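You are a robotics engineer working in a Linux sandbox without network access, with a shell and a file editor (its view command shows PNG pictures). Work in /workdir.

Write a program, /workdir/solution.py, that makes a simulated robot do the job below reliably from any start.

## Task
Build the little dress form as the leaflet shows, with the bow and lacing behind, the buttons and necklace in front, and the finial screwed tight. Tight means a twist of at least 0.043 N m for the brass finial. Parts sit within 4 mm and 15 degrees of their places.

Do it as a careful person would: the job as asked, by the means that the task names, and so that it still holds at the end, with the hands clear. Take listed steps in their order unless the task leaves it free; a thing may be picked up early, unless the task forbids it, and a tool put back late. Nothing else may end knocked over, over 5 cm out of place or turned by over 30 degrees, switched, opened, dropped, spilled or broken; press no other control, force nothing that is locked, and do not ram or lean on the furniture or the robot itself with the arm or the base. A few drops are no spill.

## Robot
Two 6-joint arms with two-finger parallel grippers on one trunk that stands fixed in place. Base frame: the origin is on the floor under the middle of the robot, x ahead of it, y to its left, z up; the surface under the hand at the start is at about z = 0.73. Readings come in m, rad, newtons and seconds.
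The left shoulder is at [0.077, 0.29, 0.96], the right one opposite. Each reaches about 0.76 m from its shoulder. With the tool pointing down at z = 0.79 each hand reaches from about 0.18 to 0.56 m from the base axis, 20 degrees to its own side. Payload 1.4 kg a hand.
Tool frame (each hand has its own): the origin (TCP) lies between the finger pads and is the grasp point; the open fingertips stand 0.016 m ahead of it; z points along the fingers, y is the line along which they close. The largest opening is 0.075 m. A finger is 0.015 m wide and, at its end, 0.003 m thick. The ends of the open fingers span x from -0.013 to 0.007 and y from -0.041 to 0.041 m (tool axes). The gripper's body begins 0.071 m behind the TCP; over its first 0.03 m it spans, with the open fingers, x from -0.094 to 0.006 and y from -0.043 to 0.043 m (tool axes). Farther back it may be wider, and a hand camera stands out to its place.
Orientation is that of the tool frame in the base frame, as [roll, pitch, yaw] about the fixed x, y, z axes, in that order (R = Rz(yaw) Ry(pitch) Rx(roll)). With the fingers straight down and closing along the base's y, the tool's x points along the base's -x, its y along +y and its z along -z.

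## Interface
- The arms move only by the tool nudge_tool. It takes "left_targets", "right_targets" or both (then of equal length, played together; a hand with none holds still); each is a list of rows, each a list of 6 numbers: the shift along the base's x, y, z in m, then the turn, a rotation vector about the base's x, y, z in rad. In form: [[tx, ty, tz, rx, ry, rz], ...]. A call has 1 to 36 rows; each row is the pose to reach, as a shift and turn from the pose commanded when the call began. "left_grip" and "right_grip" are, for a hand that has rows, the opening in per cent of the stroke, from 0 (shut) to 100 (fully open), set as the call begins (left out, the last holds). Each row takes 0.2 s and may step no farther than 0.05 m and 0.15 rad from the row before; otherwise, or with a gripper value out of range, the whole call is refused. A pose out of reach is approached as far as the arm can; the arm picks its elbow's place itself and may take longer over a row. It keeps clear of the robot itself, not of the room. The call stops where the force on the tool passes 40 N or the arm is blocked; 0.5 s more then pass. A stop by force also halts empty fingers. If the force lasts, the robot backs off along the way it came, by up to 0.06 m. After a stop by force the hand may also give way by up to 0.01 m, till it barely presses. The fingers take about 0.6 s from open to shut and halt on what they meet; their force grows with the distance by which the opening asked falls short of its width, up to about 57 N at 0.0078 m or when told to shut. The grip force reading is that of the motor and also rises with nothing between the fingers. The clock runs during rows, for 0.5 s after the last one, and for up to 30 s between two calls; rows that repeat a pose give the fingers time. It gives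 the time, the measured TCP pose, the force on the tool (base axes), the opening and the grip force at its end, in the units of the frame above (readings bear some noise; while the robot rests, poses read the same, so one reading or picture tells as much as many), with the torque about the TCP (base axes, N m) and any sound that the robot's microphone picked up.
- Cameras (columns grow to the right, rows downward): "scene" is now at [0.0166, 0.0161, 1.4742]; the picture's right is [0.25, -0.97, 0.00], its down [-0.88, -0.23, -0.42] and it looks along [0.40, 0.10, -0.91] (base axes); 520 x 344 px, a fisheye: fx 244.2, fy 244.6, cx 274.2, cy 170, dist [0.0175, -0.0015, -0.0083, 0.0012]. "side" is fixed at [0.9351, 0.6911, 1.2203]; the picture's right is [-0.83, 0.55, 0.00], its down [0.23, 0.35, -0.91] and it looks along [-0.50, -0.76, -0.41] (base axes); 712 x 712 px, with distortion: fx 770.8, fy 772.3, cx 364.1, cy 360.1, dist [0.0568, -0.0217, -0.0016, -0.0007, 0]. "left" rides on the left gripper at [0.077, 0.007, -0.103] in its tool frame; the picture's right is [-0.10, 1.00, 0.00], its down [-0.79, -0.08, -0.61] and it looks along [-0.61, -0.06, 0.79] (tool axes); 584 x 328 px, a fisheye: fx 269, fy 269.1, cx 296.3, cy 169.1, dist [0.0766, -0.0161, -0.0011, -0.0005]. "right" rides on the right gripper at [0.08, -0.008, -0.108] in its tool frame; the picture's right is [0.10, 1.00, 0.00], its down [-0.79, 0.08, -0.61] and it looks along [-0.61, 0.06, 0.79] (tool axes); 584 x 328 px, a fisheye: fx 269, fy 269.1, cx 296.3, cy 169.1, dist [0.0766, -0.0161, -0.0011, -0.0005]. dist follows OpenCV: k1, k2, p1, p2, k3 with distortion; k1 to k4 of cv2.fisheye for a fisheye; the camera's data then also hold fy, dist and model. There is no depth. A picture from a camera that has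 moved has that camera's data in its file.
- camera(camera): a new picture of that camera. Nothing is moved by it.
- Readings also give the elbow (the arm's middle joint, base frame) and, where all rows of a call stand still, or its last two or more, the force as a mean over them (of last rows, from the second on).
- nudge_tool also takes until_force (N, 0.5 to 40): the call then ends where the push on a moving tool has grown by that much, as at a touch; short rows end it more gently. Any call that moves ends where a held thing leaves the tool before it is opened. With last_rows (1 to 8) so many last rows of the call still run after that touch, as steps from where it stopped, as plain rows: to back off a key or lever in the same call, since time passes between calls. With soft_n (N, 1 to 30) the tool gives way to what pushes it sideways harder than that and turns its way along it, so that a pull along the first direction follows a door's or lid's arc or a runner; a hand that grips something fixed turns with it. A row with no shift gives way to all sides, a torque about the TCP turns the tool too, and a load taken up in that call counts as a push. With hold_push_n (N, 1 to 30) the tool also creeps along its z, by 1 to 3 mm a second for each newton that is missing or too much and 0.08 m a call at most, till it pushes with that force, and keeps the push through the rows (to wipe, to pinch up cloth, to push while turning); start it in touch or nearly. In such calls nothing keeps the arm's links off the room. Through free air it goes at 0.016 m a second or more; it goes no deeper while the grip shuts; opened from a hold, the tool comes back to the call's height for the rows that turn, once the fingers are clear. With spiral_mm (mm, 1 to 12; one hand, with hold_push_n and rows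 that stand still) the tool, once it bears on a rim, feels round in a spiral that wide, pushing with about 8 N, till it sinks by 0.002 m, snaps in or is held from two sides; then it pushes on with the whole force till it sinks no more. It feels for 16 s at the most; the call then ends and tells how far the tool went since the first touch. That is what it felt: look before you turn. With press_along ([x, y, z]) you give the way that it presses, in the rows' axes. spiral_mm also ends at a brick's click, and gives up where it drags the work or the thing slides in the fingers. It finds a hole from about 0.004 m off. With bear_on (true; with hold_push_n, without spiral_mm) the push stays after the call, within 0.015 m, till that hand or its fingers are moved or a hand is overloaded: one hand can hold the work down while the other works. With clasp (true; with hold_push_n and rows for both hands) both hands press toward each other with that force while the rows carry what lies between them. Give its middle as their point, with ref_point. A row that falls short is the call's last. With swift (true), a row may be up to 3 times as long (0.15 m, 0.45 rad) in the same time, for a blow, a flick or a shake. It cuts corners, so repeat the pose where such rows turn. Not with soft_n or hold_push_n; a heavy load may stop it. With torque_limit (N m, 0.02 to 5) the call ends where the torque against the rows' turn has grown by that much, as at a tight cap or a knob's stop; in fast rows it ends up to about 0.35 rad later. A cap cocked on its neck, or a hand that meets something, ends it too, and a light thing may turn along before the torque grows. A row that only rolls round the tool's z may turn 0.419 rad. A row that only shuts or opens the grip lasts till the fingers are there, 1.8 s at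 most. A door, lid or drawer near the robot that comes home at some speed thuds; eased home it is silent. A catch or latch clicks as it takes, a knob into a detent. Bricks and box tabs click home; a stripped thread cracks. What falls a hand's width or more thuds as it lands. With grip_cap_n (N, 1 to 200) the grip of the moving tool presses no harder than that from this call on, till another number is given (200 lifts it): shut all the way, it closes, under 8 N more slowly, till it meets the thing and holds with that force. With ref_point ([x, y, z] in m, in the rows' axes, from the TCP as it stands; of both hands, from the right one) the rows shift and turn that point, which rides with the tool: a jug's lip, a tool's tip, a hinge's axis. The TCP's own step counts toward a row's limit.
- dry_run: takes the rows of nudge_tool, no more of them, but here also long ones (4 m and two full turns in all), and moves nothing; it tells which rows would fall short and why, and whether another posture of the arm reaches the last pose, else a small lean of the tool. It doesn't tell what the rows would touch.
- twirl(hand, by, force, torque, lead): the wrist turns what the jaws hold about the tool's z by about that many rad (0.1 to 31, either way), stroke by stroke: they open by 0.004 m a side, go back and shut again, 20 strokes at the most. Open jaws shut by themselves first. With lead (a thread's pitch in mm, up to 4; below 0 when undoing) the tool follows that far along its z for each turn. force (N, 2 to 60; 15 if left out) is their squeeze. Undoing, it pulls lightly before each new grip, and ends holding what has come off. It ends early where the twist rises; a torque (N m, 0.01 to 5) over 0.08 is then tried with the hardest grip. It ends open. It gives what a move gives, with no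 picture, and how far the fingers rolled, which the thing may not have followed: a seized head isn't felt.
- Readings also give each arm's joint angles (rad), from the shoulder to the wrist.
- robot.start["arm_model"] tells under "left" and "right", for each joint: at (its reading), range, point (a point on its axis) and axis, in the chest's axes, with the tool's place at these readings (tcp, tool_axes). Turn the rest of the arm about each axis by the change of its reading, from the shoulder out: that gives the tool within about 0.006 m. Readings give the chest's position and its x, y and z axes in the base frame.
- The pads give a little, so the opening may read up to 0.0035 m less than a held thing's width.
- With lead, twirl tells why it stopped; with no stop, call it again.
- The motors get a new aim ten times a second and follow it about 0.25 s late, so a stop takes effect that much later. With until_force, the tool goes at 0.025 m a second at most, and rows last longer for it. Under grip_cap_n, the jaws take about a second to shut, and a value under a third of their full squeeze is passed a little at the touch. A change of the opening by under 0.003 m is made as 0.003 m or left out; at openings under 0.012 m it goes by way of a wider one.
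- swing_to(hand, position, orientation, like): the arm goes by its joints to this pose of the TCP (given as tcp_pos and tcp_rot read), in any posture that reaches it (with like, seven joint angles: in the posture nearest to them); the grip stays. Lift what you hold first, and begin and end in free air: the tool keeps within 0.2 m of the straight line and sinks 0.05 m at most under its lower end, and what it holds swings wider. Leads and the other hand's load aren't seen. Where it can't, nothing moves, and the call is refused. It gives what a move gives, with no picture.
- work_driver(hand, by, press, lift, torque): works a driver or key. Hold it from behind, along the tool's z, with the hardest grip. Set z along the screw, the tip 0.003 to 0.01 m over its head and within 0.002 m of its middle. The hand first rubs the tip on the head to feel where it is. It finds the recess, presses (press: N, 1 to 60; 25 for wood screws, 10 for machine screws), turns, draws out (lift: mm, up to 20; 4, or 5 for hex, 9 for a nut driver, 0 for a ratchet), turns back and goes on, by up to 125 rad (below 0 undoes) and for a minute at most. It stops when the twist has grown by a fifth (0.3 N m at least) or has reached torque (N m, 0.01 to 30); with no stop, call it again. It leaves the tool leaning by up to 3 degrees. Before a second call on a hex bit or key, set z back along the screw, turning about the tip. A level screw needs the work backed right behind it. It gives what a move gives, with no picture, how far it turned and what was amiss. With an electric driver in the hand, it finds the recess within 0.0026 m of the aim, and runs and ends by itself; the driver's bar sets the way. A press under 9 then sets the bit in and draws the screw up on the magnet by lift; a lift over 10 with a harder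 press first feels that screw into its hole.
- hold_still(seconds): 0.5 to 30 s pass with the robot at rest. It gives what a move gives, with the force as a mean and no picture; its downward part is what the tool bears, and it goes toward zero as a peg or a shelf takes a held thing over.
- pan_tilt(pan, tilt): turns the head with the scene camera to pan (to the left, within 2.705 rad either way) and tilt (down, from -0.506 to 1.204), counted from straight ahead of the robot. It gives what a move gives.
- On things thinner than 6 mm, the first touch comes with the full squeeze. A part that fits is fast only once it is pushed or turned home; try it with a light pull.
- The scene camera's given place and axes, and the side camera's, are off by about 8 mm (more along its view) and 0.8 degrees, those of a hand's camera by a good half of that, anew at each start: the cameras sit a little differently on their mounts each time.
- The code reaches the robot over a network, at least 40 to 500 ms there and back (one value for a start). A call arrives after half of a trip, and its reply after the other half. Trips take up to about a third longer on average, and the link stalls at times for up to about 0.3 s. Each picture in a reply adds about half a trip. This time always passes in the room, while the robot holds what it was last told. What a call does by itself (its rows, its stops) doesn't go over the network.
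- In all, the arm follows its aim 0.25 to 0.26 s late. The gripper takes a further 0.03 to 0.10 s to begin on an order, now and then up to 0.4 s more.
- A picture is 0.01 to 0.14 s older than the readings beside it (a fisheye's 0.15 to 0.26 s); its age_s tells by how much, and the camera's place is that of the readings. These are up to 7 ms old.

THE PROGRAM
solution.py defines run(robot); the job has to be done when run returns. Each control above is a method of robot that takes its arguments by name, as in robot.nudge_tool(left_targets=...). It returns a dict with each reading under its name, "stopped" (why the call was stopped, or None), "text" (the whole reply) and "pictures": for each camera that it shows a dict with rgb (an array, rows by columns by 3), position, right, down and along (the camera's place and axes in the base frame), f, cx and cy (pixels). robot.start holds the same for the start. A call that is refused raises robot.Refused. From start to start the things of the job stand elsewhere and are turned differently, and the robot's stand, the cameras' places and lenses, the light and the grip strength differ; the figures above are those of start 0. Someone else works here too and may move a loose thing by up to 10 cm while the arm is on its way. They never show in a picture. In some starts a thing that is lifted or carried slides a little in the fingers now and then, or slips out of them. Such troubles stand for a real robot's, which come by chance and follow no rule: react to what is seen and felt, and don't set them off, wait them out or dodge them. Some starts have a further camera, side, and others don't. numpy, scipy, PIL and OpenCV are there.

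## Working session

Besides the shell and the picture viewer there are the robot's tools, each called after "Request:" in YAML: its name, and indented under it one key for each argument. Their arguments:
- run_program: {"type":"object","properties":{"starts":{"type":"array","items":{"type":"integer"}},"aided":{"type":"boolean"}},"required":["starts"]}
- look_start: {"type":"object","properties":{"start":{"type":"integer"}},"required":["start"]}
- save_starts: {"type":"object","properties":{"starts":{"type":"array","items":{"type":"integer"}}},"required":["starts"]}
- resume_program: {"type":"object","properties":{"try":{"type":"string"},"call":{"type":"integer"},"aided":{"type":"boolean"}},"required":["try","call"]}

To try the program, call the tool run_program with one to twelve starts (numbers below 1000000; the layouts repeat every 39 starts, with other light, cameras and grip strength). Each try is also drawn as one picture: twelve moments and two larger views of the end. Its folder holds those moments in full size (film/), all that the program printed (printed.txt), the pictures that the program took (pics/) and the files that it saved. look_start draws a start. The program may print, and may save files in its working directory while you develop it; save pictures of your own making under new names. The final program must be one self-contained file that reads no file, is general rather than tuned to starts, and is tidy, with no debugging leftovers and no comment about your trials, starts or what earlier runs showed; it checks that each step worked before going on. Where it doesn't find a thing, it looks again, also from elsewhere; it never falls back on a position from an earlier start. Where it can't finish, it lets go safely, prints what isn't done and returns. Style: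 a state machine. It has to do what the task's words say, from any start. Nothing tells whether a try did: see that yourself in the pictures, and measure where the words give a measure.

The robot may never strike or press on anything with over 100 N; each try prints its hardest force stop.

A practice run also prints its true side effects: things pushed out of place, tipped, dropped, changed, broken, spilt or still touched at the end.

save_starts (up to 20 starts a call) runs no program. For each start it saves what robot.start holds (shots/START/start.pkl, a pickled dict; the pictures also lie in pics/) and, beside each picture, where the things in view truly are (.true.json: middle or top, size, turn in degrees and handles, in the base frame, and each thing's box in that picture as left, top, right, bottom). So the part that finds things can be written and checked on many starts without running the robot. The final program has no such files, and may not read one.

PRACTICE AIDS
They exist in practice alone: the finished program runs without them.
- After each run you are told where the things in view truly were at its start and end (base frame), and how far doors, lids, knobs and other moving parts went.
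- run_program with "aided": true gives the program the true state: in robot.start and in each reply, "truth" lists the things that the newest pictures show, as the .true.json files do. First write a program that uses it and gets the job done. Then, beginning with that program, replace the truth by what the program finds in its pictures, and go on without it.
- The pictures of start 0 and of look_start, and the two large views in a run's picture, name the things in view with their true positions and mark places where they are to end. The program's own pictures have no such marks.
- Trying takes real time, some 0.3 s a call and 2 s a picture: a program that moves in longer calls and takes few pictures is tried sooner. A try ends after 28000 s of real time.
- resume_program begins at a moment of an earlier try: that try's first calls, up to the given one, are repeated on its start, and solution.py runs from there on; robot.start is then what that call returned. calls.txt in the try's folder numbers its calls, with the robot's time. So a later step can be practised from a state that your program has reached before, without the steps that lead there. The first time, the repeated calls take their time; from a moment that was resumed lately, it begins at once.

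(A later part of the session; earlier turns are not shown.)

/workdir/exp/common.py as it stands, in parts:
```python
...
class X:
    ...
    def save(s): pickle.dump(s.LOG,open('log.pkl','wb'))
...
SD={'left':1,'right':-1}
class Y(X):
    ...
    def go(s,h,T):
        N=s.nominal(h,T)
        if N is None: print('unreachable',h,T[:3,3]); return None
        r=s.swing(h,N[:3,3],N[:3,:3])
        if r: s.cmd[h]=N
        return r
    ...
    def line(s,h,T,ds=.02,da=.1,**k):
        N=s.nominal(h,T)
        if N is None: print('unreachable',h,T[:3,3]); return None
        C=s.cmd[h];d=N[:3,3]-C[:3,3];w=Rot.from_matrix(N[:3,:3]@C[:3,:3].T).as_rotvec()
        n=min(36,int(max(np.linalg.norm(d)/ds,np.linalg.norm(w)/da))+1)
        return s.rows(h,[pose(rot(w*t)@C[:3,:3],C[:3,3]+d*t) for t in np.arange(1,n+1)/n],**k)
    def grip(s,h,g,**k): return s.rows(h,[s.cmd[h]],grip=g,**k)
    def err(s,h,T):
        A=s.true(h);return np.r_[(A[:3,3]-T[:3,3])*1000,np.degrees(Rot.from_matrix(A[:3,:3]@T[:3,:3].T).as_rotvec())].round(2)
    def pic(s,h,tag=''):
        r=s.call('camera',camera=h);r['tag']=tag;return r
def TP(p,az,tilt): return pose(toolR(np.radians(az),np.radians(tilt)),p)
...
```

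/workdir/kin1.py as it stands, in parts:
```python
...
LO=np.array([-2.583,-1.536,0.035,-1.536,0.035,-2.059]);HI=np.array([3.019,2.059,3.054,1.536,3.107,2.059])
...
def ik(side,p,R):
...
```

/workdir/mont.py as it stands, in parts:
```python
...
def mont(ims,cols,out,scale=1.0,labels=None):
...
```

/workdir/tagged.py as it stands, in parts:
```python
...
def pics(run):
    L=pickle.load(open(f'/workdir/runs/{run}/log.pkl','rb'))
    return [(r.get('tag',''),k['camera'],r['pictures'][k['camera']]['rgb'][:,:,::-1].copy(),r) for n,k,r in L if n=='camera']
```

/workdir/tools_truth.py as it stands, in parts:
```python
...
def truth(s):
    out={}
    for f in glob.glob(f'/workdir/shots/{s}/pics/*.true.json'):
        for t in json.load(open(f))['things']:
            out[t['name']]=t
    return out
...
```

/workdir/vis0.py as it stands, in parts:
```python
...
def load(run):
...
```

```bash
cd /workdir; cat tools_truth.py; cat mont.py; cat tagged.py; ls /tmp/*.pkl; python -c "
from tools_truth import *
for s in (2,1):
    for n,t in (truth(s).items() if isinstance(truth(s),dict) else [(t['name'],t) for t in truth(s)]): print(n,t)
import pickle,numpy as np
np.set_printoptions(precision=4,suppress=True)
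V,W,S=pickle.load(open('/tmp/005_start2b.pkl','rb'))[:3]
for n in W: print(n,W[n][:3,3],np.degrees(np.arctan2(W[n][1,0],W[n][0,0])))
"; ls runs
```

```text
import json,glob,pickle,numpy as np
def truth(s):
    out={}
    for f in glob.glob(f'/workdir/shots/{s}/pics/*.true.json'):
        for t in json.load(open(f))['things']:
            out[t['name']]=t
    return out
def start(s):
    return pickle.load(open(f'/workdir/shots/{s}/start.pkl','rb'))
import cv2,sys,numpy as np,glob
def mont(ims,cols,out,scale=1.0,labels=None):
    L=[]
    H=max(i.shape[0] for i in ims);W=max(i.shape[1] for i in ims)
    for k,im in enumerate(ims):
        c=np.zeros((H,W,3),np.uint8);c[:im.shape[0],:im.shape[1]]=im if im.ndim==3 else im[...,None]
        if scale!=1: c=cv2.resize(c,None,fx=scale,fy=scale,interpolation=cv2.INTER_CUBIC if scale>1 else cv2.INTER_AREA)
        if labels: cv2.putText(c,str(labels[k]),(4,16),0,0.5,(0,255,255),1,cv2.LINE_AA)
        L.append(c)
    while len(L)%cols: L.append(L[0]*0)
    cv2.imwrite(out,np.vstack([np.hstack(L[i:i+cols]) for i in range(0,len(L),cols)]))
if __name__=='__main__':
    fs=sys.argv[4:]
    mont([cv2.imread(f) for f in fs],int(sys.argv[2]),sys.argv[1],float(sys.argv[3]),[f.split('/')[-1] for f in fs])
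import pickle,sys,cv2,numpy as np
from mont import mont
def pics(run):
    L=pickle.load(open(f'/workdir/runs/{run}/log.pkl','rb'))
    return [(r.get('tag',''),k['camera'],r['pictures'][k['camera']]['rgb'][:,:,::-1].copy(),r) for n,k,r in L if n=='camera']
/tmp/005_start1.pkl
/tmp/005_start1b.pkl
/tmp/005_start2.pkl
/tmp/005_start2b.pkl
/tmp/cal_005_start1_left.pkl
/tmp/cal_005_start1_right.pkl
/tmp/cal_005_start2_left.pkl
/tmp/cal_005_start2_right.pkl
/tmp/f.pkl
cast foot {'name': 'cast foot', 'centre': [0.473, -0.045, 0.752], 'size': [0.094, 0.094, 0.027], 'yaw': -135.0, 'tilt': 0, 'foot_top_z': [0.739, 0.766], 'box': [71, 163, 106, 197]}
turned column {'name': 'turned column', 'centre': [0.463, 0.066, 0.759], 'size': [0.027, 0.027, 0.041], 'yaw': -54.0, 'tilt': 0, 'foot_top_z': [0.739, 0.78], 'box': [112, 168, 130, 188]}
large skirt hoop {'name': 'large skirt hoop', 'centre': [0.661, 0.041, 0.755], 'size': [0.138, 0.138, 0.033], 'yaw': -120.0, 'tilt': 0, 'foot_top_z': [0.739, 0.772], 'box': [126, 216, 164, 250]}
middle skirt hoop {'name': 'middle skirt hoop', 'centre': [0.419, -0.235, 0.755], 'size': [0.116, 0.116, 0.033], 'yaw': 97.0, 'tilt': 0, 'foot_top_z': [0.739, 0.772], 'box': [14, 144, 49, 186]}
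small skirt hoop {'name': 'small skirt hoop', 'centre': [0.541, 0.153, 0.755], 'size': [0.092, 0.092, 0.033], 'yaw': -99.0, 'tilt': 0, 'foot_top_z': [0.739, 0.772], 'box': [152, 184, 188, 217]}
hip block {'name': 'hip block', 'centre': [0.301, -0.132, 0.758], 'size': [0.058, 0.05, 0.039], 'yaw': 25.0, 'tilt': 0, 'foot_top_z': [0.739, 0.778], 'box': [15, 105, 40, 134]}
corset block {'name': 'corset block', 'centre': [0.585, -0.093, 0.76], 'size': [0.048, 0.038, 0.043], 'yaw': -160.0, 'tilt': 0, 'foot_top_z': [0.739, 0.782], 'box': [83, 207, 104, 230]}
bust block {'name': 'bust block', 'centre': [0.681, 0.248, 0.761], 'size': [0.057, 0.04, 0.045], 'yaw': 167.0, 'tilt': 0, 'foot_top_z': [0.739, 0.784]}
neck piece {'name': 'neck piece', 'centre': [0.511, -0.162, 0.752], 'size': [0.023, 0.023, 0.026], 'yaw': -125.0, 'tilt': 0, 'foot_top_z': [0.739, 0.765], 'box': [58, 189, 69, 200]}
brass finial {'name': 'brass finial', 'centre': [0.433, 0.02, 0.748], 'size': [0.017, 0.018, 0.022], 'yaw': 156.0, 'tilt': 90, 'foot_top_z': [0.739, 0.756], 'box': [95, 161, 104, 172]}
teal project board {'name': 'teal project board', 'centre': [0.494, -0.067, 0.734], 'size': [0.86, 0.33, 0.009], 'yaw': -135.0, 'tilt': 0, 'foot_top_z': [0.73, 0.739], 'box': [-26, 6, 273, 268]}
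dress form leaflet {'name': 'dress form leaflet', 'centre': [0.686, -0.262, 0.863], 'size': [0.42, 0.193, 0.265], 'yaw': -135.0, 'tilt': 0, 'foot_top_z': [0.73, 0.995], 'box': [-30, 178, 156, 360]}
cast foot {'name': 'cast foot', 'centre': [0.42, -0.05, 0.752], 'size': [0.094, 0.094, 0.027], 'yaw': -90.0, 'tilt': 0, 'foot_top_z': [0.739, 0.766], 'box': [146, 109, 207, 166]}
turned column {'name': 'turned column', 'centre': [0.337, -0.096, 0.759], 'size': [0.027, 0.027, 0.041], 'yaw': -5.0, 'tilt': 0, 'foot_top_z': [0.739, 0.78], 'box': [114, 82, 142, 110]}
large skirt hoop {'name': 'large skirt hoop', 'centre': [0.49, 0.145, 0.755], 'size': [0.138, 0.138, 0.033], 'yaw': -75.0, 'tilt': 0, 'foot_top_z': [0.739, 0.772], 'box': [265, 132, 352, 203]}
middle skirt hoop {'name': 'middle skirt hoop', 'centre': [0.54, -0.28, 0.755], 'size': [0.116, 0.116, 0.033], 'yaw': 168.0, 'tilt': 0, 'foot_top_z': [0.739, 0.772], 'box': [73, 177, 123, 224]}
small skirt hoop {'name': 'small skirt hoop', 'centre': [0.355, 0.1, 0.755], 'size': [0.092, 0.092, 0.033], 'yaw': -60.0, 'tilt': 0, 'foot_top_z': [0.739, 0.772], 'box': [234, 53, 305, 120]}
hip block {'name': 'hip block', 'centre': [0.347, -0.161, 0.758], 'size': [0.058, 0.05, 0.039], 'yaw': 135.0, 'tilt': 0, 'foot_top_z': [0.739, 0.778], 'box': [80, 87, 116, 126]}
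corset block {'name': 'corset block', 'centre': [0.532, -0.004, 0.76], 'size': [0.048, 0.038, 0.043], 'yaw': -115.0, 'tilt': 0, 'foot_top_z': [0.739, 0.782]}
bust block {'name': 'bust block', 'centre': [0.36, 0.275, 0.761], 'size': [0.057, 0.04, 0.045], 'yaw': 175.0, 'tilt': 0, 'foot_top_z': [0.739, 0.784], 'box': [386, 69, 419, 114]}
neck piece {'name': 'neck piece', 'centre': [0.538, -0.153, 0.752], 'size': [0.023, 0.023, 0.026], 'yaw': 31.0, 'tilt': 0, 'foot_top_z': [0.739, 0.765], 'box': [139, 192, 154, 208]}
brass finial {'name': 'brass finial', 'centre': [0.265, 0.0, 0.739], 'size': [0.017, 0.018, 0.022], 'yaw': -34.0, 'tilt': 90, 'foot_top_z': [0.73, 0.747], 'box': [174, 15, 193, 38]}
teal project board {'name': 'teal project board', 'centre': [0.45, -0.05, 0.734], 'size': [0.86, 0.33, 0.009], 'yaw': -90.0, 'tilt': 0, 'foot_top_z': [0.73, 0.739], 'box': [-18, 36, 485, 227]}
dress form leaflet {'name': 'dress form leaflet', 'centre': [0.72, -0.05, 0.863], 'size': [0.42, 0.193, 0.265], 'yaw': -90.0, 'tilt': 0, 'foot_top_z': [0.73, 0.995], 'box': [93, 212, 320, 387]}
teal project board [ 0.494 -0.067  0.73 ] -135.0
cast foot [ 0.4724 -0.0462  0.739 ] -135.51013874363042
large skirt hoop [0.6588 0.0415 0.739 ] -119.95030750997883
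middle skirt hoop [ 0.42   -0.2349  0.739 ] 97.21272435107618
small skirt hoop [0.5386 0.1521 0.739 ] -99.12287911475238
003_start6
004_start6
005_start1
005_start2
006_start2
```

Request:
look_start:
  start: 2

```text
t: 0.0
left_tcp_pos: [0.2667, 0.4512, 1.0114]
left_tcp_rot: [3.131, 0.0, -3.14]
left_ft_force: [0.5, 0.1, -0.3]
left_wrist_torque: [0.02, 0.02, 0.02]
left_width: 0.0751
left_finger_force: 0.0
left_joint angles: [-0.538, 0.08, 0.0, 1.618, 1.44, 1.58, -0.534]
left_elbow: [0.0949, 0.3209, 1.223]
right_tcp_pos: [0.3043, -0.1378, 0.959]
right_tcp_rot: [3.136, 0.002, -3.14]
right_ft_force: [-0.4, 0.1, 0.6]
right_wrist_torque: [0.06, -0.01, 0.03]
right_width: 0.0751
right_finger_force: 0.0
right_joint angles: [0.511, 0.223, 0.0, 1.658, 1.257, 1.567, 0.51]
right_elbow: [0.1289, -0.2608, 1.217]
chest position: [0.0001, -0.0001, 0.9599]
chest axes: [[1.0, -0.0002, 0.0], [0.0002, 1.0, 0.0], [0.0, 0.0, 1.0]]
head pan, tilt: [-0.326, 0.78]
pictures: runs/007_start2/pics/000_scene.png, runs/007_start2/pics/000_right.png, runs/007_start2/pics/000_left.png, runs/007_start2/pics/000_side.png
```

View /workdir/runs/007_start2/pics/000_side.png

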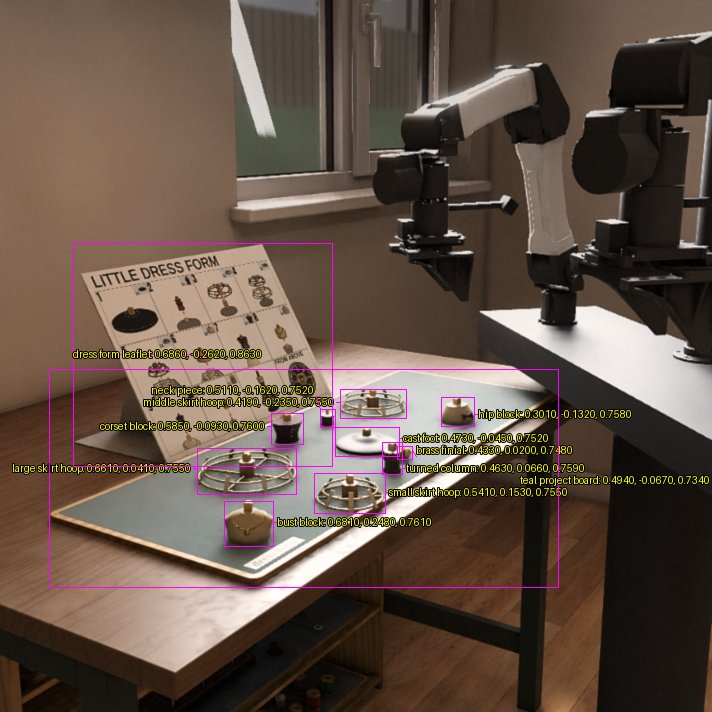

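View /workdir/start0/pics/000_side.png

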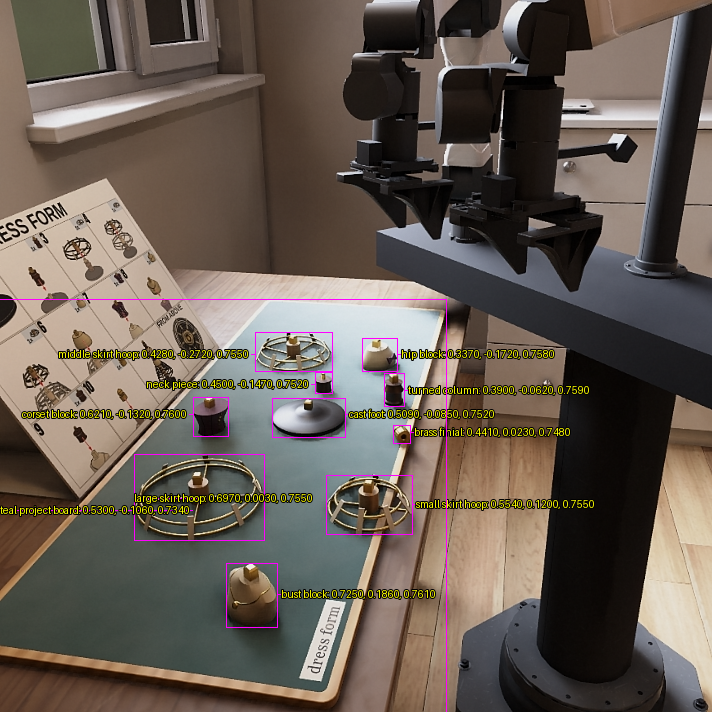

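```bash
cd /workdir; cat > solution.py <<'EOF'
import sys; sys.path.insert(0,'/workdir/exp')
from common import *
def run(robot):
    x=Y(robot,'005_start2')
    try: body(x)
    finally: x.save()
def tr(r,*ns):
    return [(t['name'][:9],t['centre'],t['yaw'],t['tilt']) for t in r.get('truth',[]) if any(n in t['name'] for n in ns)]
def body(x):
    h='right'
    x.go('left',TP([.36,.16,.86],-60,45))
    c=np.array([.4625,.0655,.739+.041-.009+.0015+.015])
    T=TP(c,36,25);U=T.copy();U[2,3]+=.05
    x.grip(h,30);x.go(h,U);x.line(h,T,ds=.01);x.line(h,T);print(x.err(h,T));x.pic(h,'at col');x.pic('left','at col')
    r=x.grip(h,0);print(r['right_width'],r['right_finger_force']);print(tr(x.pic(h,'col held'),'col','foot'))
    x.line(h,U);print(tr(x.pic(h,'col lifted'),'col','foot'),x.err(h,U))
    f=np.array([.4724,-.0462,c[2]+.018])
    x.line(h,TP(f+[0,0,.04],44.5,25))
    x.go('left',TP([.43,.03,.80],-65,45))
    def attempt(dx,dy,da=0,pic=False):
        A=TP(f+[dx*1e-3,dy*1e-3,.013],44.5+da,25);B=TP(f+[dx*1e-3,dy*1e-3,-.001],44.5+da,25)
        x.line(h,A);r0=x.line(h,A)
        if pic: print(tr(x.pic('left','before'),'col','foot'));x.pic(h,'before')
        r=x.line(h,B,ds=.002,until_force=8)
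        print((dx,dy,da),x.err(h,TP(f,44.5,25)),r0['right_ft_force'],r['right_ft_force'])
        if pic: print(tr(x.pic('left','after'),'col','foot'));x.pic(h,'after')
        x.line(h,A)
    attempt(0,0,0,True)
    for d in ((1.5,0),(-1.5,0),(0,1.5),(0,-1.5),(3,0),(-3,0),(0,3),(0,-3)): attempt(*d)
    print(tr(x.pic('left','end'),'col','foot'))
EOF
```

```text
(no output)
```

Request:
run_program:
  starts: [2]
  aided: true

```text
start 2: the program ran to its end; ended at 53 s after 54 calls; force stops 0; side effects: df column is still touched; picture: runs/008_start2/film.png
truly, at the start (base frame, m): cast foot middle [0.473, -0.045, 0.752], turned -135.0 degrees; turned column middle [0.463, 0.066, 0.759], turned -54.0 degrees; large skirt hoop middle [0.661, 0.041, 0.755], turned -120.0 degrees; middle skirt hoop middle [0.419, -0.235, 0.755], turned 97.0 degrees; small skirt hoop middle [0.541, 0.153, 0.755], turned -99.0 degrees; hip block middle [0.301, -0.132, 0.758], turned 25.0 degrees; corset block middle [0.585, -0.093, 0.76], turned -160.0 degrees; bust block middle [0.681, 0.248, 0.761], turned 167.0 degrees; neck piece middle [0.511, -0.162, 0.752], turned -125.0 degrees; brass finial middle [0.433, 0.02, 0.748], turned 156.0 degrees; teal project board middle [0.494, -0.067, 0.734], turned -135.0 degrees; dress form leaflet middle [0.686, -0.262, 0.863], turned -135.0 degrees
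truly, at the end (base frame, m): cast foot middle [0.473, -0.045, 0.752], turned -135.0 degrees; turned column middle [0.471, -0.049, 0.79], turned -45.0 degrees; large skirt hoop middle [0.661, 0.041, 0.755], turned -120.0 degrees; middle skirt hoop middle [0.419, -0.235, 0.755], turned 97.0 degrees; small skirt hoop middle [0.541, 0.153, 0.755], turned -99.0 degrees; hip block middle [0.301, -0.132, 0.758], turned 25.0 degrees; corset block middle [0.585, -0.093, 0.76], turned -160.0 degrees; bust block middle [0.681, 0.248, 0.761], turned 167.0 degrees; neck piece middle [0.511, -0.162, 0.752], turned -125.0 degrees; brass finial middle [0.433, 0.02, 0.748], turned 156.0 degrees; teal project board middle [0.494, -0.067, 0.734], turned -135.0 degrees; dress form leaflet middle [0.686, -0.262, 0.863], turned -135.0 degrees
[-0.36  0.2   1.    0.18  0.06  0.01]
0.0082 54.8
[('cast foot', [0.473, -0.045, 0.752], -135.0, 0), ('turned co', [0.463, 0.066, 0.76], -54.0, 1)]
[('cast foot', [0.473, -0.045, 0.752], -135.0, 0), ('turned co', [0.463, 0.065, 0.807], -54.0, 1)] [ 0.2  -0.71 -1.88  0.11  0.17 -0.05]
[('cast foot', [0.473, -0.045, 0.752], -135.0, 0), ('turned co', [0.473, -0.047, 0.792], -46.0, 0)]
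(0, 0, 0) [ 0.13 -0.17 -0.86 -0.16 -0.27 -0.21] [0.1, 0.3, 0.7] [-2.1, -1.1, 1.0]
[('cast foot', [0.473, -0.045, 0.752], -135.0, 0), ('turned co', [0.473, -0.046, 0.778], -46.0, 0)]
(1.5, 0, 0) [ 1.11 -0.34 -0.14 -0.21 -0.07 -0.16] [-2.2, -0.6, -0.1] [0.0, 0.1, 2.1]
(-1.5, 0, 0) [-0.37  0.43  0.22  0.07 -0.12  0.03] [2.8, 1.7, -1.1] [-3.1, -1.6, -0.4]
(0, 1.5, 0) [-0.37  1.21 -0.51 -0.14  0.15  0.05] [-3.5, -2.6, 1.6] [-1.6, -0.7, 0.9]
(0, -1.5, 0) [ 0.41 -0.92  0.72  0.22  0.03 -0.05] [3.2, 2.4, -0.5] [1.0, 1.0, 0.6]
nudge_tool 39.4 stopped in row 6 (right hand): the force on the tool changed by as much as was asked; the commanded pose now lies on the row's line, as far along as the tool got
(3, 0, 0) [ 2.18  0.09  6.91  0.09  0.15 -0.1 ] [-2.7, -2.1, 0.2] [1.5, 0.5, 0.3]
nudge_tool 43.5 stopped in row 5 (right hand): the force on the tool changed by as much as was asked; the commanded pose now lies on the row's line, as far along as the tool got
(-3, 0, 0) [-2.85 -0.21  8.32  0.03 -0.15  0.23] [2.1, 0.5, -1.2] [0.0, -0.1, 1.4]
nudge_tool 47.9 stopped in row 7 (right hand): the force on the tool changed by as much as was asked; the commanded pose now lies on the row's line, as far along as the tool got
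(0, 3, 0) [-0.27  2.48  6.05 -0.15  0.07 -0.09] [-2.9, -2.9, 0.1] [2.0, 0.6, 1.0]
nudge_tool 52.4 stopped in row 7 (right hand): the force on the tool changed by as much as was asked; the commanded pose now lies on the row's line, as far along as the tool got
(0, -3, 0) [ 0.6  -0.82  4.9   0.21  0.03 -0.11] [3.0, 2.7, -1.0] [-0.4, 0.1, -1.2]
[('cast foot', [0.473, -0.045, 0.752], -135.0, 0), ('turned co', [0.471, -0.049, 0.79], -45.0, 0)]
```

```bash
cd /workdir; python -c "
from tagged import *
P=pics('008_start2');mont([p[2] for p in P],3,'/tmp/a.png',1.0,[p[0]+' '+p[1] for p in P])"
```

```text
(no output)
```

View /tmp/a.png

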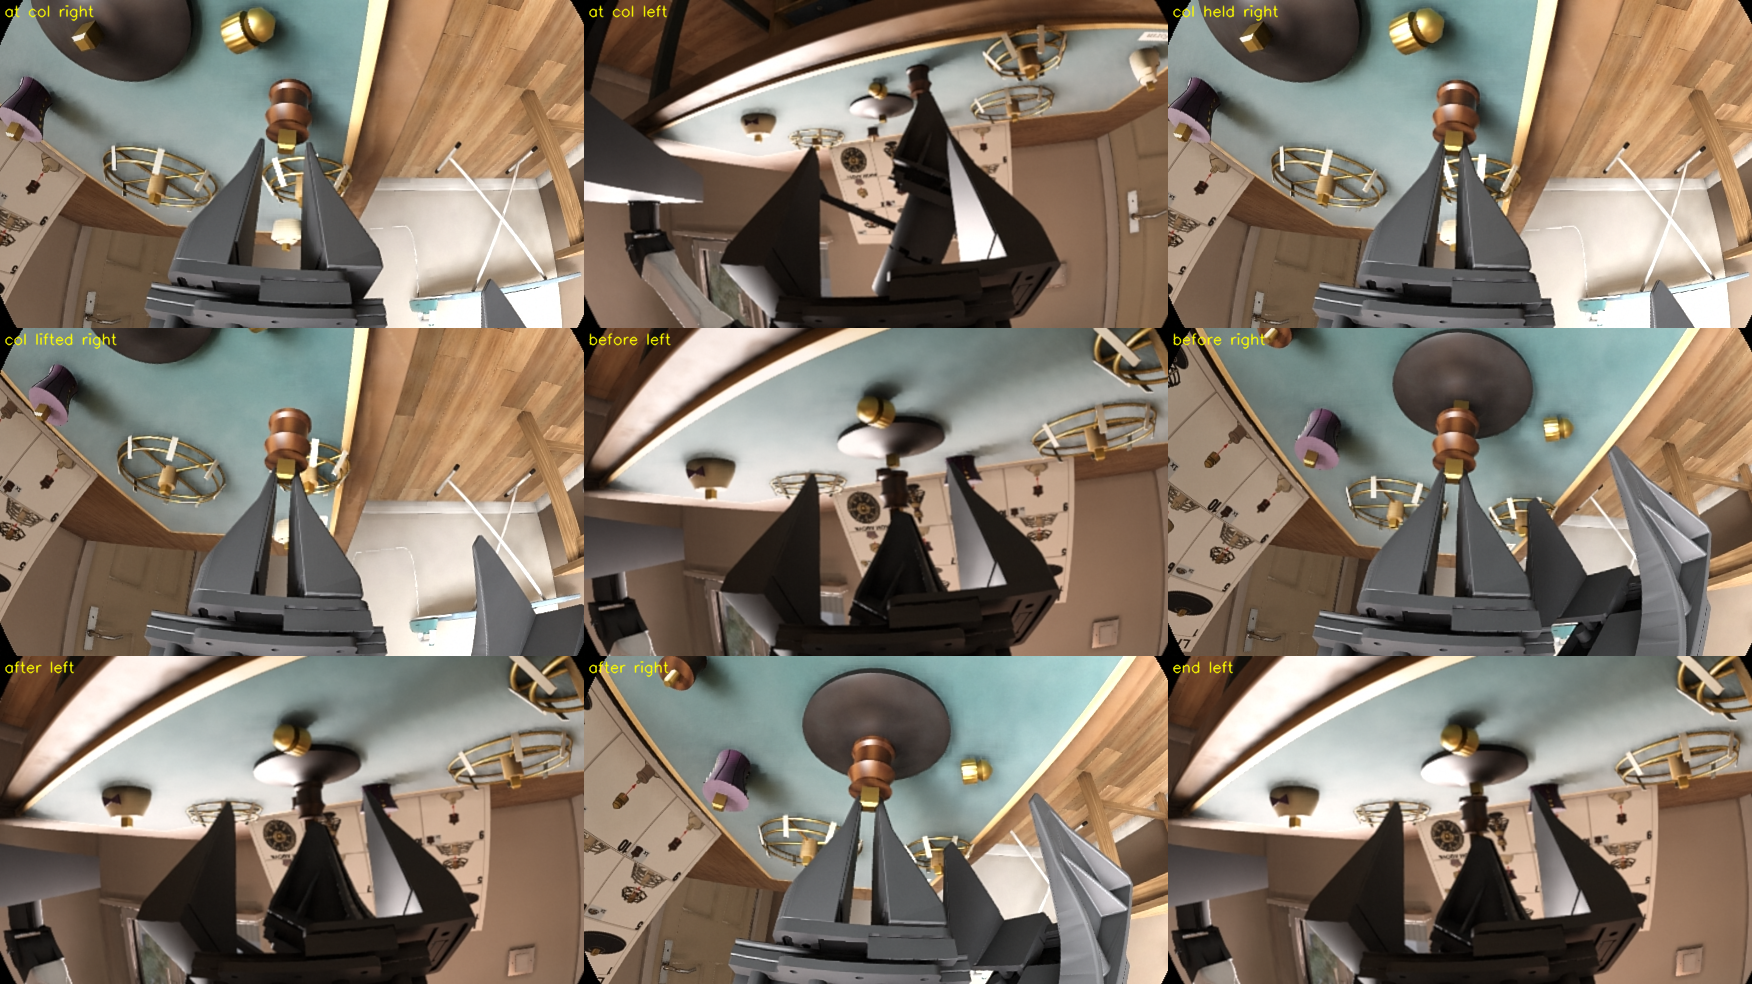

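```bash
cd /workdir
cat >> exp/common.py <<'EOF'
def tr(r,*ns):
    return [(t['name'][:9],t['centre'],t['yaw'],t['tilt']) for t in r.get('truth',[]) if any(n in t['name'] for n in ns)]
def see(x,cam,tag,*ns):
    r=x.pic(cam,tag)
    for t in r.get('truth',[]): x.T[t['name']]=t
    if ns: print(tag,tr(r,*ns))
    return r
EOF
cat > solution.py <<'EOF'
import sys; sys.path.insert(0,'/workdir/exp')
from common import *
def run(robot):
    x=Y(robot,'005_start2')
    try: body(x)
    finally: x.save()
def body(x):
    h='right'
    x.go('left',TP([.36,.16,.86],-60,45))
    # neck
    for k in range(2):
        c=np.array(x.T['neck piece']['centre']);c[2]=.739+.009+.012
        yaw=x.T['neck piece']['yaw'];az=(yaw-20+45)%90-45+20
        T=TP(c,az,25);U=T.copy();U[2,3]+=.05
        x.grip(h,55);x.go(h,U);see(x,h,'above neck','neck')
    x.line(h,T,ds=.01);x.line(h,T);see(x,h,'at neck','neck')
    r=x.grip(h,0);print(r['right_width'],r['right_finger_force']);see(x,h,'neck held','neck')
    x.line(h,U);x.line(h,TP([.42,-.08,.93],25,25))
    x.line(h,TP([.40,-.02,.95],60,85));see(x,h,'neck tilted','neck')
    x.go('left',TP([.42,.12,.93],-90,35));see(x,'left','neck under')
    x.line('left',TP([.43,.06,.93],-100,40));see(x,'left','neck under')
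    x.line('left',TP([.42,.14,.93],-90,35))
    f=np.array([.4724,-.0462,c[2]+.018])
    x.line(h,TP(f+[0,0,.08],44.5,25));x.go('left',TP([.43,.04,.81],-65,45))
    A=TP(f+[0,0,.013],44.5,25);x.line(h,A);x.line(h,A);see(x,'left','neck above','neck','foot')
    x.line(h,TP(f-[0,0,.001],44.5,25),ds=.002,until_force=8);print(x.err(h,TP(f,44.5,25)));see(x,'left','neck on','neck','foot')
    x.grip(h,55);see(x,h,'neck released','neck','foot');x.line(h,TP(f+[0,0,.06],44.5,25))
    see(x,h,'neck released','neck','foot')
EOF
```

```text
(no output)
```

Request:
run_program:
  starts: [2]
  aided: true

```text
start 2: the program ran to its end; ended at 32 s after 32 calls; force stops 0; side effects: none; picture: runs/009_start2/film.png
truly, at the start (base frame, m): cast foot middle [0.473, -0.045, 0.752], turned -135.0 degrees; turned column middle [0.463, 0.066, 0.759], turned -54.0 degrees; large skirt hoop middle [0.661, 0.041, 0.755], turned -120.0 degrees; middle skirt hoop middle [0.419, -0.235, 0.755], turned 97.0 degrees; small skirt hoop middle [0.541, 0.153, 0.755], turned -99.0 degrees; hip block middle [0.301, -0.132, 0.758], turned 25.0 degrees; corset block middle [0.585, -0.093, 0.76], turned -160.0 degrees; bust block middle [0.681, 0.248, 0.761], turned 167.0 degrees; neck piece middle [0.511, -0.162, 0.752], turned -125.0 degrees; brass finial middle [0.433, 0.02, 0.748], turned 156.0 degrees; teal project board middle [0.494, -0.067, 0.734], turned -135.0 degrees; dress form leaflet middle [0.686, -0.262, 0.863], turned -135.0 degrees
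truly, at the end (base frame, m): cast foot middle [0.473, -0.045, 0.752], turned -135.0 degrees; turned column middle [0.463, 0.066, 0.759], turned -54.0 degrees; large skirt hoop middle [0.661, 0.041, 0.755], turned -120.0 degrees; middle skirt hoop middle [0.419, -0.235, 0.755], turned 97.0 degrees; small skirt hoop middle [0.541, 0.153, 0.755], turned -99.0 degrees; hip block middle [0.301, -0.132, 0.758], turned 25.0 degrees; corset block middle [0.585, -0.093, 0.76], turned -160.0 degrees; bust block middle [0.681, 0.248, 0.761], turned 167.0 degrees; neck piece middle [0.473, -0.045, 0.768], turned -136.0 degrees; brass finial middle [0.433, 0.02, 0.748], turned 156.0 degrees; teal project board middle [0.494, -0.067, 0.734], turned -135.0 degrees; dress form leaflet middle [0.686, -0.262, 0.863], turned -135.0 degrees
above neck [('neck piec', [0.511, -0.162, 0.752], -125.0, 0)]
above neck [('neck piec', [0.511, -0.162, 0.752], -125.0, 0)]
at neck [('neck piec', [0.511, -0.162, 0.752], -125.0, 0)]
0.0218 55.2
neck held [('neck piec', [0.511, -0.162, 0.752], -125.0, 0)]
neck tilted [('neck piec', [0.404, -0.011, 0.946], -120.0, 60)]
neck above [('cast foot', [0.473, -0.045, 0.752], -135.0, 0), ('neck piec', [0.474, -0.045, 0.784], -136.0, 0)]
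[-0.82 -0.03 -0.51  0.07  0.17  0.12]
neck on [('cast foot', [0.473, -0.045, 0.752], -135.0, 0), ('neck piec', [0.473, -0.045, 0.768], -136.0, 0)]
neck released [('cast foot', [0.473, -0.045, 0.752], -135.0, 0), ('neck piec', [0.473, -0.045, 0.768], -136.0, 0)]
neck released [('cast foot', [0.473, -0.045, 0.752], -135.0, 0), ('neck piec', [0.473, -0.045, 0.768], -136.0, 0)]
```

```bash
cd /workdir; python -c "
from tagged import *
P=pics('009_start2');mont([p[2] for p in P[1:]],3,'/tmp/a.png',1.0,[p[0]+' '+p[1] for p in P[1:]])"; cat runs/009_start2/calls.txt | tail -5
```

```text
28 29.7 s camera
29 30.8 s nudge_tool
30 30.8 s camera
31 32.3 s nudge_tool
32 32.4 s camera
```

View /tmp/a.png

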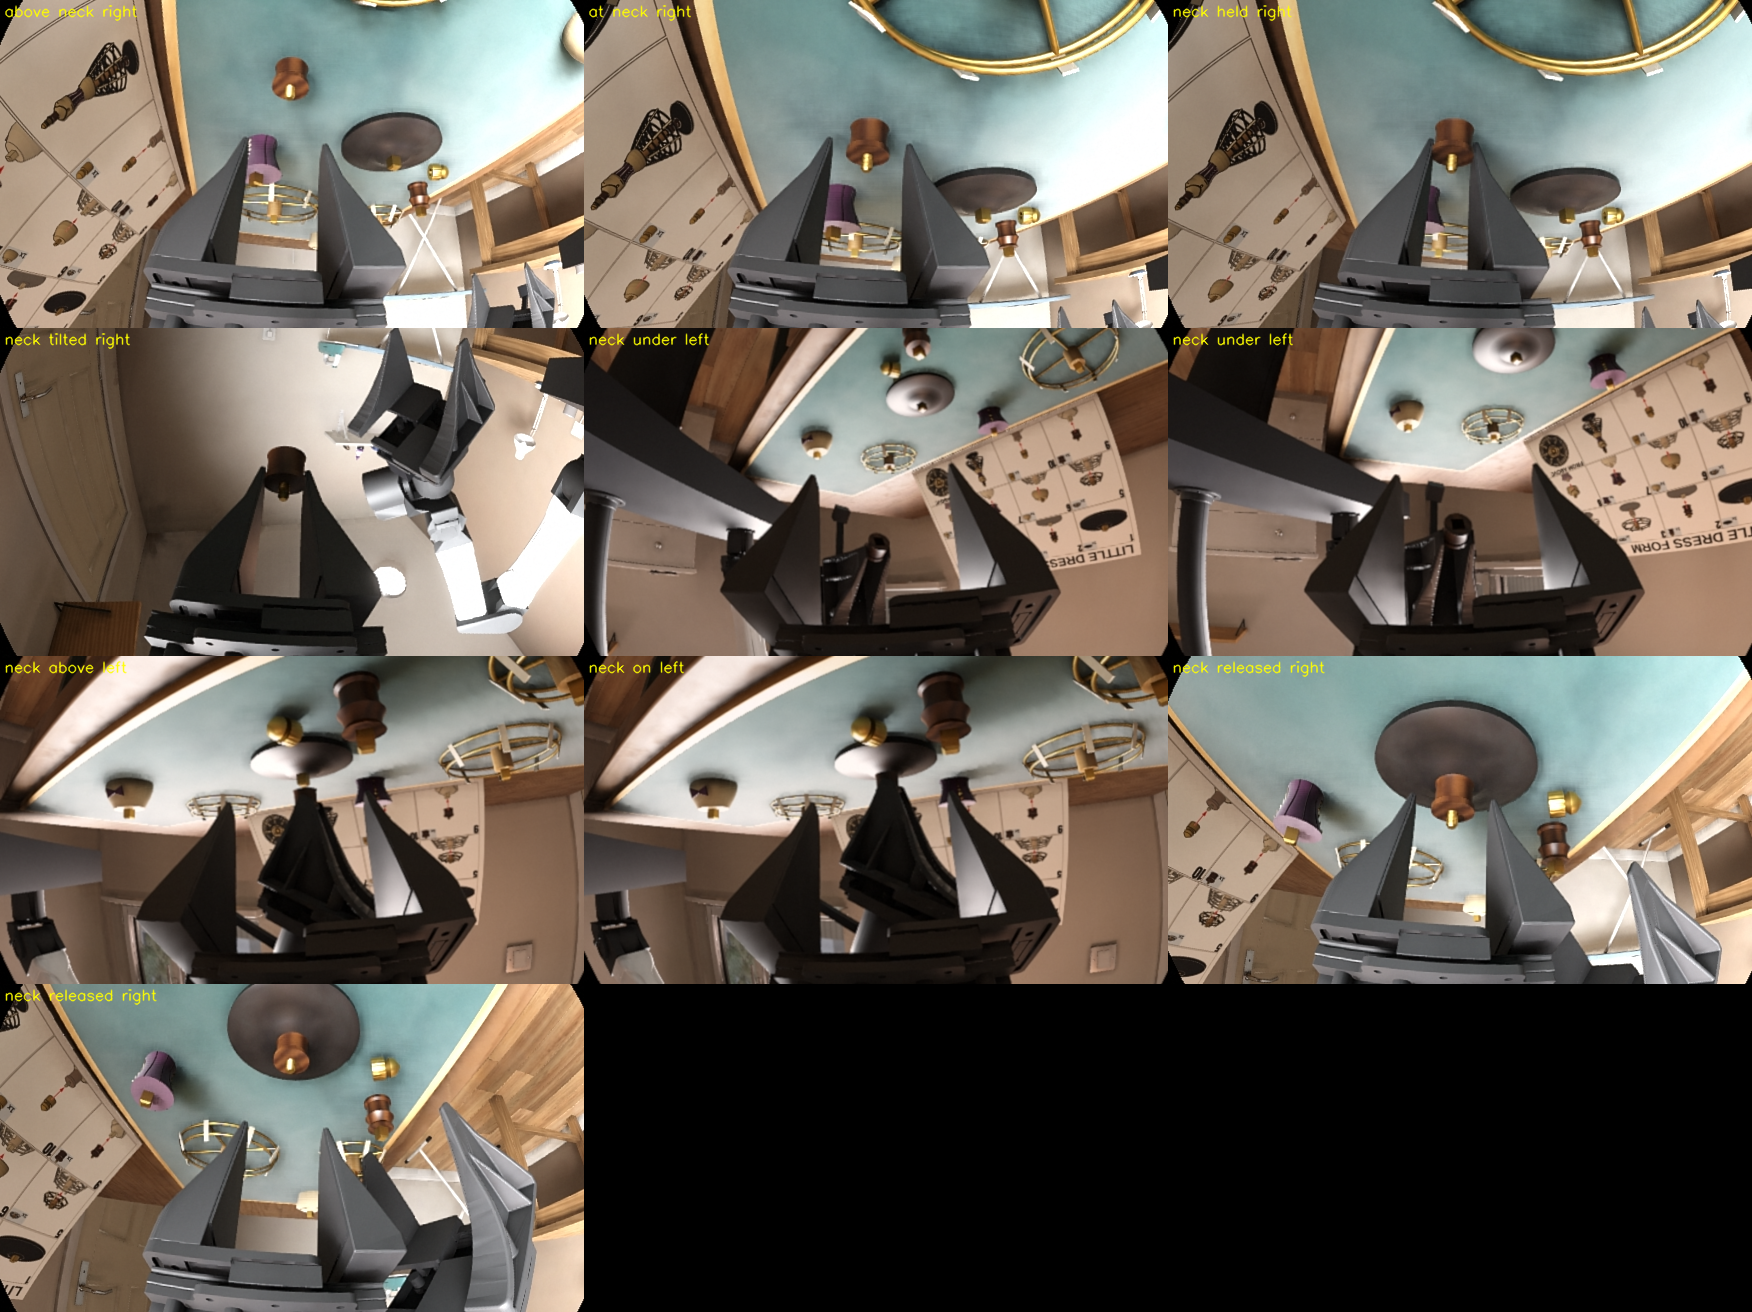

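```bash
cd /workdir; cat >> exp/common.py <<'EOF'
from kin1 import LO,HI
ORDER=['cast foot','turned column','large skirt hoop','middle skirt hoop','small skirt hoop','hip block','corset block','bust block','neck piece']
def margin(h,T):
    q=ik(SD[h],T[:3,3],T[:3,:3])
    if q is None: return -1
    return min((q-LO).min(),(HI-q).min(),q[2]-.65)
def up(T,d):
    U=T.copy();U[2,3]+=d;return U
EOF
cat > solution.py <<'EOF'
import sys; sys.path.insert(0,'/workdir/exp')
from common import *
def run(robot):
    x=Y(robot,'005_start2')
    try: body(x)
    finally: x.save()
H={'turned column':41,'large skirt hoop':33,'middle skirt hoop':33,'small skirt hoop':33,'hip block':39,'corset block':43,'bust block':45,'neck piece':26}
OFF={'hip block':-.0035}
PARK={'left':TP([.30,.30,.95],0,10),'right':TP([.30,-.30,.95],0,10)}
def axis(t):
    y=np.radians(t['yaw']);o=OFF.get(t['name'],0)
    return np.array([t['centre'][0]-o*np.sin(y),t['centre'][1]+o*np.cos(y),t['foot_top_z'][0]])
def tcp(n,p,az,tilt):
    if n=='neck piece': g=.011;b=.010
    else: g=H[n]/1000-.0055;b=.011
    T=TP(p+[0,0,g],az,tilt);T[:3,3]-=b*T[:3,2]-.003*T[:3,0]*(1-min(1,tilt/30));return T
def plan(n,p0,y0,p1,ys,tilts=range(0,51,5)):
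    best=None
    for h in SD:
        for k in range(4):
            for t in tilts:
                A=tcp(n,p0,y0+90*k,t);m=min(margin(h,A),margin(h,up(A,.04)))
                if m<.12: continue
                for y in ys:
                    B=tcp(n,p1,y+90*k,t);mm=min(m,margin(h,B),margin(h,up(B,.035)))
                    s=min(mm,.4)-abs(t-25)*.003
                    if mm>.12 and (best is None or s>best[0]): best=(s,h,A,B,t,y)
    return best
def move(x,n,b,stack):
    s,h,A,B,t,y=b;print(n,h,t,y,round(s,2))
    x.grip(h,60 if n=='neck piece' else 35);x.go(h,up(A,.04));see(x,h,'above');x.line(h,A,ds=.01);x.line(h,A);see(x,h,'at')
    r=x.grip(h,0);print('  width',r[h+'_width']);see(x,h,'held');x.line(h,up(A,.04));see(x,h,'  lifted',n)
    top=B[2,3]+.035
    for T in (up(A,max(.04,min(top-A[2,3],.1))),):
        if margin(h,T)>.05: x.line(h,T)
    if stack:
        M=up(B,.035);d=np.r_[M[:2,3]-[.06,.3*SD[h]],0];M[:3,3]-=d/np.linalg.norm(d)*.13;M[2,3]+=.01
        x.go(h,M);see(x,h,'mid');x.line(h,up(B,.035));see(x,h,'over')
    else: x.line(h,up(B,.035))
    A=up(B,.015);x.line(h,A);x.line(h,A);see(x,h,'  before',n)
    x.line(h,up(B,-.001),ds=.002,until_force=8);print('  ',x.err(h,B));see(x,h,'down')
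    x.grip(h,60 if n=='neck piece' else 35);x.line(h,up(B,.035));see(x,h,'  released',n)
    if stack: x.line(h,M);see(x,h,'back')
    x.go(h,PARK[h])
def body(x):
    for h in SD: x.go(h,PARK[h])
    f=np.array([.4724,-.0458,.755])
    for n in ORDER[1:]:
        t=x.T[n];ys=[-135] if 'block' in n else [-135+90*k for k in range(4)]
        b=plan(n,axis(t),t['yaw'],f,ys)
        if b is None:
            b=plan(n,axis(t),t['yaw'],np.array([.50,.09,.739]),range(0,360,15),range(0,61,5)) 
            cand=[y for y in range(0,360,15) if plan(n,np.array([.50,.09,.739]),y,f,ys)]
            b=plan(n,axis(t),t['yaw'],np.array([.50,.09,.739]),cand,range(0,61,5))
            if b is None: print('no plan',n);return
            move(x,n,b,False);t=x.T[n];b=plan(n,axis(t),t['yaw'],f,ys)
        move(x,n,b,True);f[2]+=H[n]/1000-.011
EOF
```

```text
(no output)
```

Request:
run_program:
  starts: [2]
  aided: true

```text
start 2: the program ran to its end; ended at 200 s after 231 calls; force stops 0; side effects: none; picture: runs/010_start2/film.png
truly, at the start (base frame, m): cast foot middle [0.473, -0.045, 0.752], turned -135.0 degrees; turned column middle [0.463, 0.066, 0.759], turned -54.0 degrees; large skirt hoop middle [0.661, 0.041, 0.755], turned -120.0 degrees; middle skirt hoop middle [0.419, -0.235, 0.755], turned 97.0 degrees; small skirt hoop middle [0.541, 0.153, 0.755], turned -99.0 degrees; hip block middle [0.301, -0.132, 0.758], turned 25.0 degrees; corset block middle [0.585, -0.093, 0.76], turned -160.0 degrees; bust block middle [0.681, 0.248, 0.761], turned 167.0 degrees; neck piece middle [0.511, -0.162, 0.752], turned -125.0 degrees; brass finial middle [0.433, 0.02, 0.748], turned 156.0 degrees; teal project board middle [0.494, -0.067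, 0.734], turned -135.0 degrees; dress form leaflet middle [0.686, -0.262, 0.863], turned -135.0 degrees
truly, at the end (base frame, m): cast foot middle [0.473, -0.045, 0.752], turned -135.0 degrees; turned column middle [0.477, -0.045, 0.778], turned -46.0 degrees; large skirt hoop middle [0.627, 0.004, 0.755], turned -120.0 degrees; middle skirt hoop middle [0.485, -0.043, 0.804], turned 47.0 degrees; small skirt hoop middle [0.501, -0.018, 0.815], turned -155.0 degrees; hip block middle [0.544, -0.076, 0.758], turned 4.0 degrees; corset block middle [0.551, 0.071, 0.758], turned 150.0 degrees; bust block middle [0.528, 0.142, 0.75], turned -170.0 degrees; neck piece middle [0.258, -0.165, 0.75], turned -62.0 degrees; brass finial middle [0.433, 0.02, 0.748], turned 156.0 degrees; teal project board middle [0.494, -0.067, 0.734], turned -135.0 degrees; dress form leaflet middle [0.686, -0.262, 0.863], turned -135.0 degrees
, [0.416, -0.233, 0.793], 96.0, 0)]
  before [('middle sk', [0.473, -0.045, 0.837], 45.0, 0)]
   [-1.07 -0.27 -0.95  0.1   0.34  0.19]
  released [('middle sk', [0.473, -0.046, 0.801], 45.0, 0)]
small skirt hoop left 30 -135 0.39
  width 0.0082
  lifted [('small ski', [0.54, 0.153, 0.792], -99.0, 1)]
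  before [('small ski', [0.47, -0.041, 0.859], -135.0, 0)]
   [-0.74  0.17  0.04 -0.02  0.13 -0.16]
  released [('small ski', [0.468, -0.039, 0.832], -135.0, 14)]
hip block right 40 -135 0.13
  width 0.0078
  lifted [('hip block', [0.3, -0.131, 0.795], 25.0, 0)]
  before [('hip block', [0.472, -0.046, 0.881], -135.0, 1)]
nudge_tool 108.3 stopped in row 2 (right hand): the force on the tool changed by as much as was asked; the commanded pose now lies on the row's line, as far along as the tool got
   [-0.76 -0.   12.9  -0.25  0.45 -0.01]
  released [('hip block', [0.474, -0.049, 0.861], -138.0, 28)]
corset block right 30 -135 0.39
  width 0.0078
  lifted [('corset bl', [0.583, -0.09, 0.797], -160.0, 0)]
  before [('corset bl', [0.47, -0.043, 0.914], -135.0, 1)]
nudge_tool 131.5 stopped in row 9 (right hand): the force on the tool changed by as much as was asked; the commanded pose now lies on the row's line, as far along as the tool got
   [ 4.    1.7   4.4   0.52 -0.83  0.07]
  released [('corset bl', [0.533, 0.083, 0.758], 154.0, 89)]
bust block left 45 165 0.34
  width 0.0082
  lifted [('bust bloc', [0.681, 0.253, 0.796], 167.0, 0)]
  before [('bust bloc', [0.519, 0.096, 0.79], 166.0, 5)]
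nudge_tool 152.7 stopped in row 4 (left hand): the force on the tool changed by as much as was asked; the commanded pose now lies on the row's line, as far along as the tool got
   [19.33 -1.45 31.16 -0.92 -5.43  1.7 ]
  released [('bust bloc', [0.527, 0.144, 0.75], -170.0, 115)]
bust block left 40 -135 0.36
  width 0.0
  lifted [('bust bloc', [0.528, 0.142, 0.75], -170.0, 115)]
  before [('bust bloc', [0.528, 0.142, 0.75], -170.0, 115)]
nudge_tool 171.6 stopped in row 3 (left hand): the force on the tool changed by as much as was asked; the commanded pose now lies on the row's line, as far along as the tool got
   [-0.78 -0.34 11.26  0.38  0.04 -0.18]
  released [('bust bloc', [0.528, 0.142, 0.75], -170.0, 115)]
neck piece right 30 -45 0.39
  width 0.0218
  lifted [('neck piec', [0.511, -0.162, 0.789], -125.0, 0)]
  before [('neck piec', [0.474, -0.044, 0.971], -45.0, 1)]
   [-0.57 -0.56 -1.41 -0.07  0.43  0.15]
  released [('neck piec', [0.258, -0.165, 0.75], -62.0, 88)]
```

```bash
cd /workdir; head -20 runs/010_start2/printed.txt; python -c "
from tagged import *
P=pics('010_start2')[9:27];mont([p[2] for p in P],3,'/tmp/a.png',1.0,[p[0]+' '+p[1] for p in P])"
```

```text
turned column left 25 -45 0.4
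  width 0.0082
  lifted [('turned co', [0.464, 0.067, 0.797], -54.0, 0)]
  before [('turned co', [0.473, -0.042, 0.788], -46.0, 0)]
nudge_tool 18.3 stopped in row 8 (left hand): the force on the tool changed by as much as was asked; the commanded pose now lies on the row's line, as far along as the tool got
   [ 0.11 -0.98  4.89 -0.59  0.09 -0.13]
  released [('turned co', [0.473, -0.045, 0.775], -45.0, 0)]
large skirt hoop left 50 -135 0.33
  width 0.0
  lifted [('large ski', [0.626, 0.003, 0.755], -120.0, 0)]
  before [('large ski', [0.626, 0.003, 0.755], -120.0, 0)]
   [-0.84 -0.01 -0.33  0.2   0.06 -0.12]
  released [('large ski', [0.626, 0.003, 0.755], -120.0, 0)]
middle skirt hoop right 25 45 0.4
  width 0.0082
  lifted [('middle sk', [0.416, -0.233, 0.793], 96.0, 0)]
  before [('middle sk', [0.473, -0.045, 0.837], 45.0, 0)]
   [-1.07 -0.27 -0.95  0.1   0.34  0.19]
  released [('middle sk', [0.473, -0.046, 0.801], 45.0, 0)]
small skirt hoop left 30 -135 0.39
```

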